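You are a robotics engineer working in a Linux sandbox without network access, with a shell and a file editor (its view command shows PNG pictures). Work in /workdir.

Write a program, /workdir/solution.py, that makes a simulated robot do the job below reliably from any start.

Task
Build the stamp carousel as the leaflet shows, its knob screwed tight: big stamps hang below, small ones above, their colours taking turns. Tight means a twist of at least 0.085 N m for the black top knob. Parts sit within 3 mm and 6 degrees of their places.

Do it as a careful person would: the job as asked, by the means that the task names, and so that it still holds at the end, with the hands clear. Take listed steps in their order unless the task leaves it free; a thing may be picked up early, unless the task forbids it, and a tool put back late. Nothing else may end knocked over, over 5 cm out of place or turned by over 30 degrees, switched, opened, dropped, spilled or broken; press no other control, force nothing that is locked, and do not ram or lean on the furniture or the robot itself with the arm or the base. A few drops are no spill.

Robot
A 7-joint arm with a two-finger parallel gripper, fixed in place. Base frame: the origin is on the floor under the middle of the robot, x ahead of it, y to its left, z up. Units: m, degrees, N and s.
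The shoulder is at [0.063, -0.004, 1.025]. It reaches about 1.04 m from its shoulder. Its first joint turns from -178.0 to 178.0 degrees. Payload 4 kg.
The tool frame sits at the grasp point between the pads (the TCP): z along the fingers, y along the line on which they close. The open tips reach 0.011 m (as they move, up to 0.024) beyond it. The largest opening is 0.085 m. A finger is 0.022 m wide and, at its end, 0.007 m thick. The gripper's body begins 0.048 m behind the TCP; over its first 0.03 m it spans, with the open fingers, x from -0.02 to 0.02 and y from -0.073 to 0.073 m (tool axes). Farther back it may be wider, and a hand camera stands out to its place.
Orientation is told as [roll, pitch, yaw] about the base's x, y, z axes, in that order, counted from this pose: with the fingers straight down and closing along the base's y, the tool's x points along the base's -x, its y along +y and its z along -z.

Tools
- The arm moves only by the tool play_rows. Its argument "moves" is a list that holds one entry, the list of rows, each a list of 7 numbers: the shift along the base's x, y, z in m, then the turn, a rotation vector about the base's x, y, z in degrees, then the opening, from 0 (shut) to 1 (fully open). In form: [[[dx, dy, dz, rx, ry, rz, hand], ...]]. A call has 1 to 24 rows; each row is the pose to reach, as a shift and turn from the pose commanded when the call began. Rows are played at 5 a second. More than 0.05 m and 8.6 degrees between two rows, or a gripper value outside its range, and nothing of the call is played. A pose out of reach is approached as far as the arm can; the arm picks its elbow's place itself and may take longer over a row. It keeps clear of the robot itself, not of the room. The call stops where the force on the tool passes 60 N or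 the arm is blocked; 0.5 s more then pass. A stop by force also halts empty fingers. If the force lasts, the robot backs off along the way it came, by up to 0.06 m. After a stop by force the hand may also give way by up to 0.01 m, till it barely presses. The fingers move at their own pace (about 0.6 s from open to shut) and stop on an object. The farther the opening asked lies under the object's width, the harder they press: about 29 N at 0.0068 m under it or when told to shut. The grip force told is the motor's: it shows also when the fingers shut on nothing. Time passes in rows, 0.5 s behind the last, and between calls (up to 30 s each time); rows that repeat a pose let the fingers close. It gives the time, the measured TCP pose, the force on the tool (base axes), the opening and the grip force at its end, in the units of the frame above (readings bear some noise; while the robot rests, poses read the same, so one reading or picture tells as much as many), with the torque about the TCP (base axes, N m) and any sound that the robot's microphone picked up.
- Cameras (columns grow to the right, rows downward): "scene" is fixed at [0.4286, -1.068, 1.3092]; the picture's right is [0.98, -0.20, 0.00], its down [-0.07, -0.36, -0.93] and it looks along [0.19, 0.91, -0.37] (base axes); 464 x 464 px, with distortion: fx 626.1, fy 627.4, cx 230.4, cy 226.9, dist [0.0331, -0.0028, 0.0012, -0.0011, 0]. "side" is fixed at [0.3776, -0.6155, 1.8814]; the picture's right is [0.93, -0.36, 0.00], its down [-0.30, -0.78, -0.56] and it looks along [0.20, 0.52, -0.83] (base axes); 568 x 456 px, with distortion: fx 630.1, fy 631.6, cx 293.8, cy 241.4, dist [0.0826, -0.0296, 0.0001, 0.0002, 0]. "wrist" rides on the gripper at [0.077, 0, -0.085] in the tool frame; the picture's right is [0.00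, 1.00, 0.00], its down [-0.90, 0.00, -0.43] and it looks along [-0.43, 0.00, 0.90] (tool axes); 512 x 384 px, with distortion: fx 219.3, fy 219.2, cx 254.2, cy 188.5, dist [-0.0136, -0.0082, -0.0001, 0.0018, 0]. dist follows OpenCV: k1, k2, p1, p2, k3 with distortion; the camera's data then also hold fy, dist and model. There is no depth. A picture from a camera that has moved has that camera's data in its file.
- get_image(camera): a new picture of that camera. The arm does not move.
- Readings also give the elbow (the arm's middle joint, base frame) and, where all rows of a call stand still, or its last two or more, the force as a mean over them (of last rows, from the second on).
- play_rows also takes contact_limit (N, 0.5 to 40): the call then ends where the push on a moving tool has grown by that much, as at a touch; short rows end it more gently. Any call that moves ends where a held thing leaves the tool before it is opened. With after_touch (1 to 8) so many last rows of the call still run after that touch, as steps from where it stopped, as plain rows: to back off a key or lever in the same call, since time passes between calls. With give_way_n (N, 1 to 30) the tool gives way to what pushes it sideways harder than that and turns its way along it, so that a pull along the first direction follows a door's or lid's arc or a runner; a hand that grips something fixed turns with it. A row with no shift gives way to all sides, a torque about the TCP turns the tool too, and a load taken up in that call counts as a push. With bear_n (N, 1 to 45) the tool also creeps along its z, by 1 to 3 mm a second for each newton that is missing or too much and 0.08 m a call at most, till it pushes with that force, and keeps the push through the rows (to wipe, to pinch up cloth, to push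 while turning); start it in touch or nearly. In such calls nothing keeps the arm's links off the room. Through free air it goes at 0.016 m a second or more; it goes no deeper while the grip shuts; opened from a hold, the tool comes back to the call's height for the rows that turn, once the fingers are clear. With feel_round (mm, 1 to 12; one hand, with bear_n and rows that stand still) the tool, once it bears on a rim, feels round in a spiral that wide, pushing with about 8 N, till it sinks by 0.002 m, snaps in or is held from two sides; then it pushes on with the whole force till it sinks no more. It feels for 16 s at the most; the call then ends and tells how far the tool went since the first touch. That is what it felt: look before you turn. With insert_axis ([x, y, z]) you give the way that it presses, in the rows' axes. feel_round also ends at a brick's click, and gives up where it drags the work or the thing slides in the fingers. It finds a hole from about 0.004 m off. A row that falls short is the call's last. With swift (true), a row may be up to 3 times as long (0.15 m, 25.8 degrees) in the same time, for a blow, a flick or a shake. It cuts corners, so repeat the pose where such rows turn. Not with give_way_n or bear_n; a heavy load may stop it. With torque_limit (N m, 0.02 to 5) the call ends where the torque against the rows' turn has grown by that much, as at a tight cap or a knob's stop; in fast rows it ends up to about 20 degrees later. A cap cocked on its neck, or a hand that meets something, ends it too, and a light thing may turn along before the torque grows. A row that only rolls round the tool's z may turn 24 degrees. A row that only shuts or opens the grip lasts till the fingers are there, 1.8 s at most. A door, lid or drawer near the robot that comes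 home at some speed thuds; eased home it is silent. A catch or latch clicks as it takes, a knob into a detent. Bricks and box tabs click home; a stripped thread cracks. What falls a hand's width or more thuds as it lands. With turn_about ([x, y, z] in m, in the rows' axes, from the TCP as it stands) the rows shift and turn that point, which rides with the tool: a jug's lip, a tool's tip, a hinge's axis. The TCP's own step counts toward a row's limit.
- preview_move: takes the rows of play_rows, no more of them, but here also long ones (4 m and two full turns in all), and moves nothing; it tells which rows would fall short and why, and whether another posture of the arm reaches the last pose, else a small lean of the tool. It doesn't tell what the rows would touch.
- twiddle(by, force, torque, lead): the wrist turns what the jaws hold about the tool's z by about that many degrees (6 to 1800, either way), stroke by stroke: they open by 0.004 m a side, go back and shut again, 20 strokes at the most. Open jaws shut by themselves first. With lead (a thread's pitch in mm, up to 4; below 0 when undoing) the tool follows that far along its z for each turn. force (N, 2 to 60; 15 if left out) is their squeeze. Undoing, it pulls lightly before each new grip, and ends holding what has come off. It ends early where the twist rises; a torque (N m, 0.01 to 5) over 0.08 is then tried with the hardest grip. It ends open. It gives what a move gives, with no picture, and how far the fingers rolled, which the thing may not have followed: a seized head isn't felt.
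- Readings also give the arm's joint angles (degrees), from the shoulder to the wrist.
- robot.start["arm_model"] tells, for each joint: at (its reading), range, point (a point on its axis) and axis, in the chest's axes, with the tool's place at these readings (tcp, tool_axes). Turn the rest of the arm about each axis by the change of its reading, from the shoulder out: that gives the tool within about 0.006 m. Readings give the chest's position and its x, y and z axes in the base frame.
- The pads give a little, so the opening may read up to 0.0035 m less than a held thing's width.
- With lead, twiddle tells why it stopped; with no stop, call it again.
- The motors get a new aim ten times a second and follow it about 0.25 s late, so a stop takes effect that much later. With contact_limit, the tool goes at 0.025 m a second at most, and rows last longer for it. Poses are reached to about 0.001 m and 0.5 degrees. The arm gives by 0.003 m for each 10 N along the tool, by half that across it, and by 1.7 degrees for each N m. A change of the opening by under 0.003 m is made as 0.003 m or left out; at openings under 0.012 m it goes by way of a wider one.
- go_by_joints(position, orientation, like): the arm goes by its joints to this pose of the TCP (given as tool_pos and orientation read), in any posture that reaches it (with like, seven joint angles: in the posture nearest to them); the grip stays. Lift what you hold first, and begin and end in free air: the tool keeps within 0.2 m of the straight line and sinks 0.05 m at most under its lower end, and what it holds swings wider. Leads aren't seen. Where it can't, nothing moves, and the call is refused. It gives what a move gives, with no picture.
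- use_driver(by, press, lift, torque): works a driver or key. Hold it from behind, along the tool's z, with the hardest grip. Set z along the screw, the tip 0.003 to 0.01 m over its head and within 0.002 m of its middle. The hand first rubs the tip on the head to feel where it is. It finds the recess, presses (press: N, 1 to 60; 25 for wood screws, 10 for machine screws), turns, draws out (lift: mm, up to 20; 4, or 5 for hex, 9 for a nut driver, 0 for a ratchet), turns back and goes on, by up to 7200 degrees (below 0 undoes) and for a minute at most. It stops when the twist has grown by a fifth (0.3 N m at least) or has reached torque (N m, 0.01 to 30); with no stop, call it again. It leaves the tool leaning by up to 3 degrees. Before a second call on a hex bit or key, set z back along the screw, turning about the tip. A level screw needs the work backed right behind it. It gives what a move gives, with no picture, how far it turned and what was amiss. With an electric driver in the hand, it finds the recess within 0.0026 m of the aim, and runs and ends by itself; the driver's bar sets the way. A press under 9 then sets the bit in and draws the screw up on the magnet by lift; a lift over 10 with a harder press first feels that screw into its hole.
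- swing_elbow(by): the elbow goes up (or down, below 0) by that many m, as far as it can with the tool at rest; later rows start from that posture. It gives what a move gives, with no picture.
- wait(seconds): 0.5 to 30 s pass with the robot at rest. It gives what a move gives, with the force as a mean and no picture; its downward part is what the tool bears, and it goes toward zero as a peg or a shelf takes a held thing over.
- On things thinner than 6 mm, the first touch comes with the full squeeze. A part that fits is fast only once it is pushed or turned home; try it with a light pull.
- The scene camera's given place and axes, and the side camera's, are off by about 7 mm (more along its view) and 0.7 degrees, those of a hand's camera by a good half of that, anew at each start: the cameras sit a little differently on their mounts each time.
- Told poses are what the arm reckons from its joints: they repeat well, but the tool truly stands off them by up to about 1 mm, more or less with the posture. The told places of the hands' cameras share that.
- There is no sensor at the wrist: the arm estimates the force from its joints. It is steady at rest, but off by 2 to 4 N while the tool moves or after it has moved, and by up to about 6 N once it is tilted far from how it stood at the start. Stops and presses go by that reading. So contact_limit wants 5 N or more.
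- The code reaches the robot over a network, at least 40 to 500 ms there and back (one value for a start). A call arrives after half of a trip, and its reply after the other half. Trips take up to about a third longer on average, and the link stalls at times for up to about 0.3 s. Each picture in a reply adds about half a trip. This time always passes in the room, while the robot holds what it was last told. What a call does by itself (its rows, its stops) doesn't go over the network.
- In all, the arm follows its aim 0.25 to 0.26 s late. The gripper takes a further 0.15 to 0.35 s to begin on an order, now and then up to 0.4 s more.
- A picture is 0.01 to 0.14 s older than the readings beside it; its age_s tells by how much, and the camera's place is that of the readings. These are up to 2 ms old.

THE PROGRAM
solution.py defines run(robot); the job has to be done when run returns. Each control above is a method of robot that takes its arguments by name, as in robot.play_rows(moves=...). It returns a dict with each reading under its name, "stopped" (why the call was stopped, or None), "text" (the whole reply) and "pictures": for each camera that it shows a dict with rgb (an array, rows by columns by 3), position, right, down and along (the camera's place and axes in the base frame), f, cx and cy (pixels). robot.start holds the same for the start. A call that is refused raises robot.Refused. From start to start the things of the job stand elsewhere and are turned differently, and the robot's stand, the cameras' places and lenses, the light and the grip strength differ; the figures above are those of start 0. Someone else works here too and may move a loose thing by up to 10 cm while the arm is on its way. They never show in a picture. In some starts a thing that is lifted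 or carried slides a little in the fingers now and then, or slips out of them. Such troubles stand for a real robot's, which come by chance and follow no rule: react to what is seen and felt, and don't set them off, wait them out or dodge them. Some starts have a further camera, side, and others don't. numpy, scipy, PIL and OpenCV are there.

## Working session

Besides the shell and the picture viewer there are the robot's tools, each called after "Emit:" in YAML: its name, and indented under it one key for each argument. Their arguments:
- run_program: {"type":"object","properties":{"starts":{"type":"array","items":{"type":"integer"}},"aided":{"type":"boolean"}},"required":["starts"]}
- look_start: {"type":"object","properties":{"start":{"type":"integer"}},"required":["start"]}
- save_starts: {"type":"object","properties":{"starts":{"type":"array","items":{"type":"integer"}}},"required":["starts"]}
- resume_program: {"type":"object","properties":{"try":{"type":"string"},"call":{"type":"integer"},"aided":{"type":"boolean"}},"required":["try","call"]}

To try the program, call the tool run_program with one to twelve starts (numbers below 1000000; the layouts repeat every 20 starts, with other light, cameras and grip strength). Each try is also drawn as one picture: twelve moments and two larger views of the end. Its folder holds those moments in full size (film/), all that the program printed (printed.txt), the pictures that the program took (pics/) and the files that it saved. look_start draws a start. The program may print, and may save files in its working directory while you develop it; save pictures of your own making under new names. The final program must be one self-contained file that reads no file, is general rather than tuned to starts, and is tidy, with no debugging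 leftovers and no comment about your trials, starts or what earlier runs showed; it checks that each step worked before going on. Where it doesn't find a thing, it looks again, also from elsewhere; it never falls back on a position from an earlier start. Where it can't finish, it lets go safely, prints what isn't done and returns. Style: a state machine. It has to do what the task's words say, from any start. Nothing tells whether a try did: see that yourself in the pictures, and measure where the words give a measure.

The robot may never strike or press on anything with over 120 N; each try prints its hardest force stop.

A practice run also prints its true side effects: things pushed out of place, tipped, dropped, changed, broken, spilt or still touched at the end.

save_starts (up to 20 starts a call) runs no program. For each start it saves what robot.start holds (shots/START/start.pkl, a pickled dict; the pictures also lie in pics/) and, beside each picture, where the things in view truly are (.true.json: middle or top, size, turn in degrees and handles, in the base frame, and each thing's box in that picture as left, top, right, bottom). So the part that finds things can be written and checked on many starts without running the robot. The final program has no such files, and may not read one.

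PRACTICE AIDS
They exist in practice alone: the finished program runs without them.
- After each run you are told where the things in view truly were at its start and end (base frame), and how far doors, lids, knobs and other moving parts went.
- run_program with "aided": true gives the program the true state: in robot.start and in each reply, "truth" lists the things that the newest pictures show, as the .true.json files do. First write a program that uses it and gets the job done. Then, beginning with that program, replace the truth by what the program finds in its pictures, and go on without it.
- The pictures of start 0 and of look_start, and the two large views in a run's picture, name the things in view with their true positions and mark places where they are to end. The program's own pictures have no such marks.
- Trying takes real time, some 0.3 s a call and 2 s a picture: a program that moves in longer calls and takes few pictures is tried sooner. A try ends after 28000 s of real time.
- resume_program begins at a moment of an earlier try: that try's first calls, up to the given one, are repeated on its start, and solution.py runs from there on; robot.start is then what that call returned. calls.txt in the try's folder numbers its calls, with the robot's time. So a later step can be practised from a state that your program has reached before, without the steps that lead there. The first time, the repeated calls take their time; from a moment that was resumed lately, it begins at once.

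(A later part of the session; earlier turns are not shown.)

Emit:
run_program:
  starts: [26,27,29,30,31,32]
  aided: true

```text
start 26: the program ran to its end; ended at 664 s after 408 calls; force stops 0; side effects: stamp big0 on the floor; picture: runs/019_start26/film.png
truly, at the start (base frame, m): carousel foot middle [0.717, 0.032, 0.841], turned -88.0 degrees; steel sleeve middle [0.565, 0.089, 0.772], turned -88.0 degrees; white washer middle [0.618, 0.091, 0.754], turned -88.0 degrees; big stamp wheel middle [0.729, 0.207, 0.756], turned -88.0 degrees; big red stamp middle [0.616, 0.157, 0.773], turned -88.0 degrees; big blue stamp middle [0.558, 0.155, 0.773], turned -88.0 degrees; big red stamp middle [0.614, 0.219, 0.773], turned -88.0 degrees; big blue stamp middle [0.556, 0.217, 0.773], turned -88.0 degrees; big red stamp middle [0.554, 0.279, 0.773], turned -88.0 degrees; big blue stamp middle [0.612, 0.281, 0.773], turned -88.0 degrees; steel sleeve middle [0.569, -0.035, 0.772], turned -88.0 degrees; white washer middle [0.622, -0.033, 0.754], turned -88.0 degrees; small stamp wheel middle [0.747, -0.132, 0.756], turned -88.0 degrees; small green stamp middle [0.624, -0.099, 0.768], turned -88.0 degrees; small yellow stamp middle [0.566, -0.101, 0.768], turned -88.0 degrees; small green stamp middle [0.626, -0.161, 0.768], turned -88.0 degrees
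truly, at the end (base frame, m): carousel foot middle [0.717, 0.032, 0.841], turned -88.0 degrees; steel sleeve middle [0.586, -0.117, 0.751], turned 162.0 degrees; white washer middle [0.717, 0.032, 0.818], turned 24.0 degrees; big stamp wheel middle [0.717, 0.032, 0.831], turned 150.0 degrees; big red stamp middle [0.223, 0.187, 0.013], turned -110.0 degrees; big blue stamp middle [0.767, 0.004, 0.808], turned 28.0 degrees; big red stamp middle [0.767, 0.061, 0.81], turned 89.0 degrees; big blue stamp middle [0.667, 0.003, 0.81], turned -90.0 degrees; big red stamp middle [0.717, -0.025, 0.808], turned -30.0 degrees; big blue stamp middle [0.612, 0.281, 0.773], turned -88.0 degrees; steel sleeve middle [0.717, 0.033, 0.788], turned -56.0 degrees; white washer middle [0.61, 0.004, 0.745], turned 132.0 degrees; small stamp wheel middle [0.747, -0.132, 0.756], turned -88.0 degrees; small green stamp middle [0.624, -0.099, 0.768], turned -88.0 degrees; small yellow stamp middle [0.566, -0.101, 0.768], turned -88.0 degrees; small green stamp middle [0.626, -0.161, 0.768], turned -88.0 degrees
Setback in THREAD: the part slipped out of the fingers
Setback in THREAD: the part slipped out of the fingers
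Setback in HANG: the part slipped out of the fingers
Setback in CHOOSE: no big red stamp is to be seen within reach
Setback in CHOOSE: no big red stamp is to be seen within reach
Setback in CHOOSE: no big red stamp is to be seen within reach
Setback in CHOOSE: no big red stamp is to be seen within reach
Setback in CHOOSE: no big red stamp is to be seen within reach
Setback in CHOOSE: no big red stamp is to be seen within reach
Setback in CHOOSE: no big red stamp is to be seen within reach
Setback in CHOOSE: no big red stamp is to be seen within reach
Setback in CHOOSE: no big red stamp is to be seen within reach
Setback in CHOOSE: no big red stamp is to be seen within reach
Not done: the big stamps, the upper sleeve, the upper washer, the small wheel, the small stamps, the knob

start 27: the program ran to its end; ended at 705 s after 440 calls; force stops 0; side effects: none; picture: runs/019_start27/film.png
truly, at the start (base frame, m): carousel foot middle [0.727, 0.021, 0.841], turned -89.0 degrees; steel sleeve middle [0.575, 0.079, 0.772], turned -89.0 degrees; white washer middle [0.628, 0.08, 0.754], turned -89.0 degrees; big stamp wheel middle [0.74, 0.196, 0.756], turned -89.0 degrees; big red stamp middle [0.627, 0.146, 0.773], turned -89.0 degrees; big blue stamp middle [0.569, 0.145, 0.773], turned -89.0 degrees; big red stamp middle [0.625, 0.208, 0.773], turned -89.0 degrees; big blue stamp middle [0.567, 0.207, 0.773], turned -89.0 degrees; big red stamp middle [0.566, 0.269, 0.773], turned -89.0 degrees; big blue stamp middle [0.624, 0.27, 0.773], turned -89.0 degrees; steel sleeve middle [0.579, -0.045, 0.772], turned -89.0 degrees; white washer middle [0.632, -0.043, 0.754], turned -89.0 degrees; small stamp wheel middle [0.756, -0.143, 0.756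], turned -89.0 degrees; small green stamp middle [0.633, -0.109, 0.768], turned -89.0 degrees; small yellow stamp middle [0.575, -0.111, 0.768], turned -89.0 degrees; small green stamp middle [0.635, -0.171, 0.768], turned -89.0 degrees
truly, at the end (base frame, m): carousel foot middle [0.727, 0.021, 0.841], turned -89.0 degrees; steel sleeve middle [0.727, 0.021, 0.788], turned -118.0 degrees; white washer middle [0.727, 0.02, 0.817], turned -1.0 degrees; big stamp wheel middle [0.727, 0.021, 0.831], turned -150.0 degrees; big red stamp middle [0.726, 0.079, 0.81], turned 148.0 degrees; big blue stamp middle [0.654, 0.035, 0.76], turned -133.0 degrees; big red stamp middle [0.777, -0.008, 0.809], turned 29.0 degrees; big blue stamp middle [0.777, 0.05, 0.81], turned 88.0 degrees; big red stamp middle [0.677, -0.009, 0.81], turned -90.0 degrees; big blue stamp middle [0.727, -0.038, 0.81], turned -30.0 degrees; steel sleeve middle [0.63, 0.026, 0.751], turned -118.0 degrees; white washer middle [0.624, 0.012, 0.751], turned -13.0 degrees; small stamp wheel middle [0.756, -0.143, 0.756], turned -89.0 degrees; small green stamp middle [0.633, -0.109, 0.768], turned -89.0 degrees; small yellow stamp middle [0.575, -0.111, 0.768], turned -89.0 degrees; small green stamp middle [0.635, -0.171, 0.768], turned -89.0 degrees
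Setback in THREAD: the part slipped out of the fingers
Setback in THREAD: the part slipped out of the fingers
Setback in THREAD: the part slipped out of the fingers
Setback in HANG: the part slipped out of the fingers
Setback in CHOOSE: no big blue stamp is to be seen within reach
Setback in CHOOSE: no big blue stamp is to be seen within reach
Setback in CHOOSE: no big blue stamp is to be seen within reach
Setback in CHOOSE: no big blue stamp is to be seen within reach
Setback in CHOOSE: no big blue stamp is to be seen within reach
Setback in CHOOSE: no big blue stamp is to be seen within reach
Setback in CHOOSE: no big blue stamp is to be seen within reach
Setback in CHOOSE: no big blue stamp is to be seen within reach
Setback in CHOOSE: no big blue stamp is to be seen within reach
Setback in CHOOSE: no big blue stamp is to be seen within reach
Not done: the big stamps, the upper sleeve, the upper washer, the small wheel, the small stamps, the knob

start 29: the program ran to its end; ended at 529 s after 272 calls; force stops 0; side effects: none; picture: runs/019_start29/film.png
truly, at the start (base frame, m): carousel foot middle [0.725, 0.057, 0.841], turned -87.0 degrees; steel sleeve middle [0.572, 0.111, 0.772], turned -87.0 degrees; white washer middle [0.625, 0.114, 0.754], turned -87.0 degrees; big stamp wheel middle [0.733, 0.232, 0.756], turned -87.0 degrees; big red stamp middle [0.621, 0.18, 0.773], turned -87.0 degrees; big blue stamp middle [0.563, 0.177, 0.773], turned -87.0 degrees; big red stamp middle [0.618, 0.241, 0.773], turned -87.0 degrees; big blue stamp middle [0.56, 0.238, 0.773], turned -87.0 degrees; big red stamp middle [0.557, 0.3, 0.773], turned -87.0 degrees; big blue stamp middle [0.615, 0.303, 0.773], turned -87.0 degrees;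 steel sleeve middle [0.578, -0.013, 0.772], turned -87.0 degrees; white washer middle [0.631, -0.01, 0.754], turned -87.0 degrees; small stamp wheel middle [0.758, -0.107, 0.756], turned -87.0 degrees; small green stamp middle [0.635, -0.076, 0.768], turned -87.0 degrees; small yellow stamp middle [0.577, -0.079, 0.768], turned -87.0 degrees; small green stamp middle [0.638, -0.138, 0.768], turned -87.0 degrees
truly, at the end (base frame, m): carousel foot middle [0.725, 0.057, 0.841], turned -87.0 degrees; steel sleeve middle [0.725, 0.057, 0.788], turned -78.0 degrees; white washer middle [0.623, 0.114, 0.755], turned -110.0 degrees; big stamp wheel middle [0.681, 0.101, 0.769], turned -80.0 degrees; big red stamp middle [0.621, 0.18, 0.773], turned -87.0 degrees; big blue stamp middle [0.563, 0.177, 0.773], turned -87.0 degrees; big red stamp middle [0.618, 0.241, 0.773], turned -87.0 degrees; big blue stamp middle [0.56, 0.238, 0.773], turned -87.0 degrees; big red stamp middle [0.557, 0.3, 0.773], turned -87.0 degrees; big blue stamp middle [0.615, 0.303, 0.773], turned -87.0 degrees; steel sleeve middle [0.578, -0.013, 0.772], turned -87.0 degrees; white washer middle [0.725, 0.056, 0.817], turned 15.0 degrees; small stamp wheel middle [0.758, -0.107, 0.756], turned -87.0 degrees; small green stamp middle [0.635, -0.076, 0.768], turned -87.0 degrees; small yellow stamp middle [0.577, -0.079, 0.768], turned -87.0 degrees; small green stamp middle [0.638, -0.138, 0.768], turned -87.0 degrees
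Setback in THREAD: the part slipped out of the fingers
Setback in GRASP: the sleeve is not where it was
Setback in GRASP: the sleeve is not where it was
Setback in GRASP: the sleeve is not where it was
Setback in CHOOSE: no big wheel is to be seen within reach
Setback in CHOOSE: no big wheel is to be seen within reach
Setback in CHOOSE: no big wheel is to be seen within reach
Setback in CHOOSE: no big wheel is to be seen within reach
Setback in CHOOSE: no big wheel is to be seen within reach
Setback in CHOOSE: no big wheel is to be seen within reach
Not done: the big wheel, the big stamps, the upper sleeve, the upper washer, the small wheel, the small stamps, the knob

start 30: the program ran to its end; ended at 711 s after 457 calls; force stops 0; side effects: none; picture: runs/019_start30/film.png
truly, at the start (base frame, m): carousel foot middle [0.72, 0.021, 0.841], turned -91.0 degrees; steel sleeve middle [0.571, 0.085, 0.772], turned -91.0 degrees; white washer middle [0.624, 0.084, 0.754], turned -91.0 degrees; big stamp wheel middle [0.739, 0.195, 0.756], turned -91.0 degrees; big red stamp middle [0.625, 0.15, 0.773], turned -91.0 degrees; big blue stamp middle [0.567, 0.151, 0.773], turned -91.0 degrees; big red stamp middle [0.626, 0.212, 0.773], turned -91.0 degrees; big blue stamp middle [0.568, 0.213, 0.773], turned -91.0 degrees; big red stamp middle [0.568, 0.275, 0.773], turned -91.0 degrees; big blue stamp middle [0.626, 0.274, 0.773], turned -91.0 degrees; steel sleeve middle [0.569, -0.039, 0.772], turned -91.0 degrees; white washer middle [0.622, -0.04, 0.754], turned -91.0 degrees; small stamp wheel middle [0.743, -0.145, 0.756], turned -91.0 degrees; small green stamp middle [0.621, -0.106, 0.768], turned -91.0 degrees; small yellow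 stamp middle [0.563, -0.105, 0.768], turned -91.0 degrees; small green stamp middle [0.62, -0.168, 0.768], turned -91.0 degrees
truly, at the end (base frame, m): carousel foot middle [0.72, 0.021, 0.841], turned -91.0 degrees; steel sleeve middle [0.721, 0.021, 0.788], turned -121.0 degrees; white washer middle [0.721, 0.02, 0.817], turned 63.0 degrees; big stamp wheel middle [0.721, 0.021, 0.831], turned -92.0 degrees; big red stamp middle [0.719, -0.037, 0.81], turned -60.0 degrees; big blue stamp middle [0.722, 0.079, 0.81], turned 149.0 degrees; big red stamp middle [0.672, 0.051, 0.81], turned -150.0 degrees; big blue stamp middle [0.77, -0.01, 0.81], turned 26.0 degrees; big red stamp middle [0.771, 0.048, 0.81], turned 90.0 degrees; big blue stamp middle [0.669, -0.008, 0.81], turned -90.0 degrees; steel sleeve middle [0.72, 0.02, 0.871], turned -127.0 degrees; white washer middle [0.793, 0.1, 0.754], turned -36.0 degrees; small stamp wheel middle [0.743, -0.145, 0.756], turned -91.0 degrees; small green stamp middle [0.621, -0.106, 0.768], turned -91.0 degrees; small yellow stamp middle [0.563, -0.105, 0.768], turned -91.0 degrees; small green stamp middle [0.621, -0.168, 0.768], turned -91.0 degrees
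Setback in THREAD: the part slipped out of the fingers
Setback in HANG: the part slipped out of the fingers
Setback in THREAD: the part slipped out of the fingers
Setback in THREAD: the part slipped out of the fingers
Setback in SURVEY: the arm stopped short
Setback in GRASP: a joint has come to its end
Setback in GRASP: the fingers missed the washer
Setback in GRASP: the fingers missed the washer
Setback in GRASP: the fingers missed the washer
Setback in THREAD: the part found no seat
Setback in SURVEY: the part slipped out of the fingers
Setback in CHOOSE: no washer is to be seen within reach
Setback in CHOOSE: no washer is to be seen within reach
Not done: the upper washer, the small wheel, the small stamps, the knob

start 31: the program ran to its end; ended at 778 s after 346 calls; force stops 0; side effects: stamp big1 on the floor; picture: runs/019_start31/film.png
truly, at the start (base frame, m): carousel foot middle [0.715, 0.05, 0.841], turned -90.0 degrees; steel sleeve middle [0.565, 0.112, 0.772], turned -90.0 degrees; white washer middle [0.618, 0.112, 0.754], turned -90.0 degrees; big stamp wheel middle [0.732, 0.225, 0.756], turned -90.0 degrees; big red stamp middle [0.618, 0.178, 0.773], turned -90.0 degrees; big blue stamp middle [0.56, 0.178, 0.773], turned -90.0 degrees; big red stamp middle [0.618, 0.24, 0.773], turned -90.0 degrees; big blue stamp middle [0.56, 0.24, 0.773], turned -90.0 degrees; big red stamp middle [0.56, 0.302, 0.773], turned -90.0 degrees; big blue stamp middle [0.618, 0.302, 0.773], turned -90.0 degrees; steel sleeve middle [0.565, -0.012, 0.772], turned -90.0 degrees; white washer middle [0.618, -0.012, 0.754], turned -90.0 degrees; small stamp wheel middle [0.74, -0.115, 0.756], turned -90.0 degrees; small green stamp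 middle [0.618, -0.078, 0.768], turned -90.0 degrees; small yellow stamp middle [0.56, -0.078, 0.768], turned -90.0 degrees; small green stamp middle [0.618, -0.14, 0.768], turned -90.0 degrees
truly, at the end (base frame, m): carousel foot middle [0.715, 0.05, 0.841], turned -90.0 degrees; steel sleeve middle [0.598, 0.067, 0.751], turned 79.0 degrees; white washer middle [0.715, 0.05, 0.817], turned -162.0 degrees; big stamp wheel middle [0.692, 0.134, 0.763], turned -90.0 degrees; big red stamp middle [0.558, 0.221, 0.757], turned -132.0 degrees; big blue stamp middle [-0.061, 0.296, 0.013], turned 1.0 degrees; big red stamp middle [0.618, 0.24, 0.773], turned -90.0 degrees; big blue stamp middle [0.56, 0.24, 0.773], turned -90.0 degrees; big red stamp middle [0.56, 0.302, 0.773], turned -90.0 degrees; big blue stamp middle [0.618, 0.302, 0.773], turned -90.0 degrees; steel sleeve middle [0.715, 0.05, 0.788], turned -58.0 degrees; white washer middle [0.617, 0.016, 0.745], turned -65.0 degrees; small stamp wheel middle [0.74, -0.115, 0.756], turned -90.0 degrees; small green stamp middle [0.618, -0.078, 0.768], turned -90.0 degrees; small yellow stamp middle [0.56, -0.078, 0.768], turned -90.0 degrees; small green stamp middle [0.618, -0.14, 0.768], turned -90.0 degrees
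Setback in THREAD: the part slipped out of the fingers
Setback in THREAD: the part slipped out of the fingers
Setback in THREAD: the part found no seat
Setback in THREAD: the part slipped out of the fingers
Setback in CHOOSE: no big wheel is to be seen within reach
Setback in CHOOSE: no big wheel is to be seen within reach
Setback in CHOOSE: no big wheel is to be seen within reach
Setback in CHOOSE: no big wheel is to be seen within reach
Setback in CHOOSE: no big wheel is to be seen within reach
Setback in CHOOSE: no big wheel is to be seen within reach
Setback in CHOOSE: no big wheel is to be seen within reach
Setback in CHOOSE: no big wheel is to be seen within reach
Setback in CHOOSE: no big wheel is to be seen within reach
Not done: the big wheel, the big stamps, the upper sleeve, the upper washer, the small wheel, the small stamps, the knob

start 32: the program ran to its end; ended at 574 s after 335 calls; force stops 0; side effects: none; picture: runs/019_start32/film.png
truly, at the start (base frame, m): carousel foot middle [0.723, 0.042, 0.841], turned -89.0 degrees; steel sleeve middle [0.572, 0.102, 0.772], turned -89.0 degrees; white washer middle [0.625, 0.103, 0.754], turned -89.0 degrees; big stamp wheel middle [0.737, 0.218, 0.756], turned -89.0 degrees; big red stamp middle [0.624, 0.169, 0.773], turned -89.0 degrees; big blue stamp middle [0.566, 0.168, 0.773], turned -89.0 degrees; big red stamp middle [0.623, 0.231, 0.773], turned -89.0 degrees; big blue stamp middle [0.565, 0.23, 0.773], turned -89.0 degrees; big red stamp middle [0.564, 0.292, 0.773], turned -89.0 degrees; big blue stamp middle [0.622, 0.293, 0.773], turned -89.0 degrees; steel sleeve middle [0.574, -0.022, 0.772], turned -89.0 degrees; white washer middle [0.627, -0.021,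 0.754], turned -89.0 degrees; small stamp wheel middle [0.751, -0.122, 0.756], turned -89.0 degrees; small green stamp middle [0.628, -0.087, 0.768], turned -89.0 degrees; small yellow stamp middle [0.57, -0.088, 0.768], turned -89.0 degrees; small green stamp middle [0.629, -0.149, 0.768], turned -89.0 degrees
truly, at the end (base frame, m): carousel foot middle [0.723, 0.042, 0.841], turned -89.0 degrees; steel sleeve middle [0.724, 0.043, 0.788], turned -121.0 degrees; white washer middle [0.724, 0.042, 0.817], turned 63.0 degrees; big stamp wheel middle [0.723, 0.042, 0.831], turned -90.0 degrees; big red stamp middle [0.673, 0.071, 0.81], turned -151.0 degrees; big blue stamp middle [0.723, 0.1, 0.81], turned 150.0 degrees; big red stamp middle [0.774, 0.072, 0.81], turned 90.0 degrees; big blue stamp middle [0.774, 0.013, 0.81], turned 30.0 degrees; big red stamp middle [0.724, -0.016, 0.81], turned -29.0 degrees; big blue stamp middle [0.673, 0.012, 0.81], turned -89.0 degrees; steel sleeve middle [0.649, 0.079, 0.751], turned -29.0 degrees; white washer middle [0.627, 0.025, 0.745], turned -55.0 degrees; small stamp wheel middle [0.751, -0.122, 0.756], turned -89.0 degrees; small green stamp middle [0.628, -0.087, 0.768], turned -89.0 degrees; small yellow stamp middle [0.57, -0.088, 0.768], turned -89.0 degrees; small green stamp middle [0.629, -0.149, 0.768], turned -89.0 degrees
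Setback in THREAD: the part slipped out of the fingers
Setback in THREAD: the part slipped out of the fingers
Setback in GRASP: a joint has come to its end
Setback in CHOOSE: no sleeve is to be seen within reach
Setback in CHOOSE: no sleeve is to be seen within reach
Setback in CHOOSE: no sleeve is to be seen within reach
Setback in CHOOSE: no sleeve is to be seen within reach
Setback in CHOOSE: no sleeve is to be seen within reach
Setback in CHOOSE: no sleeve is to be seen within reach
Setback in CHOOSE: no sleeve is to be seen within reach
Setback in CHOOSE: no sleeve is to be seen within reach
Setback in CHOOSE: no sleeve is to be seen within reach
Setback in CHOOSE: no sleeve is to be seen within reach
Not done: the upper sleeve, the upper washer, the small wheel, the small stamps, the knob
```

```bash
cd /workdir && ls && cat build.sh && wc -l src/*
```

```text
__pycache__
arm2.py
build.sh
cal.pkl
cal0.py
cal_ref.pkl
dev.py
ds.py
ed.py
exp1.py
exp10.py
exp2.py
exp3.py
exp4.py
exp5.py
exp6.py
exp7.py
exp8.py
exp9.py
fault_dev.py
lib0.py
m0.npy
pics
plan.json
runs
shapefit.py
shots
slides.py
solution.py
src
src_v1
start0
stats.py
t.py
t2.py
t3.py
t4.py
t5.py
t6.py
t7.py
t8.py
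tail_dev.py
util.py
v
#!/bin/bash
cd /workdir
case "$1" in
 final) cat src/p*.py > solution.py;;
 fault) cat src/p*.py tail_dev.py fault_dev.py $2 > solution.py; python - <<P
s=open('solution.py').read().replace("_js.load(open('/workdir/plan.json'))",open('plan.json').read().strip()); open('solution.py','w').write(s)
P
 ;;
 *) cat src/p*.py tail_dev.py > solution.py;;
esac
python -m py_compile solution.py && (python -m pyflakes solution.py 2>/dev/null || true)
  299 src/p1_models.py
  245 src/p2_vision.py
  140 src/p3_search.py
  193 src/p4_arm.py
  199 src/p5_bench.py
   85 src/p6_plans.py
  491 src/p7_job.py
 1652 total
```

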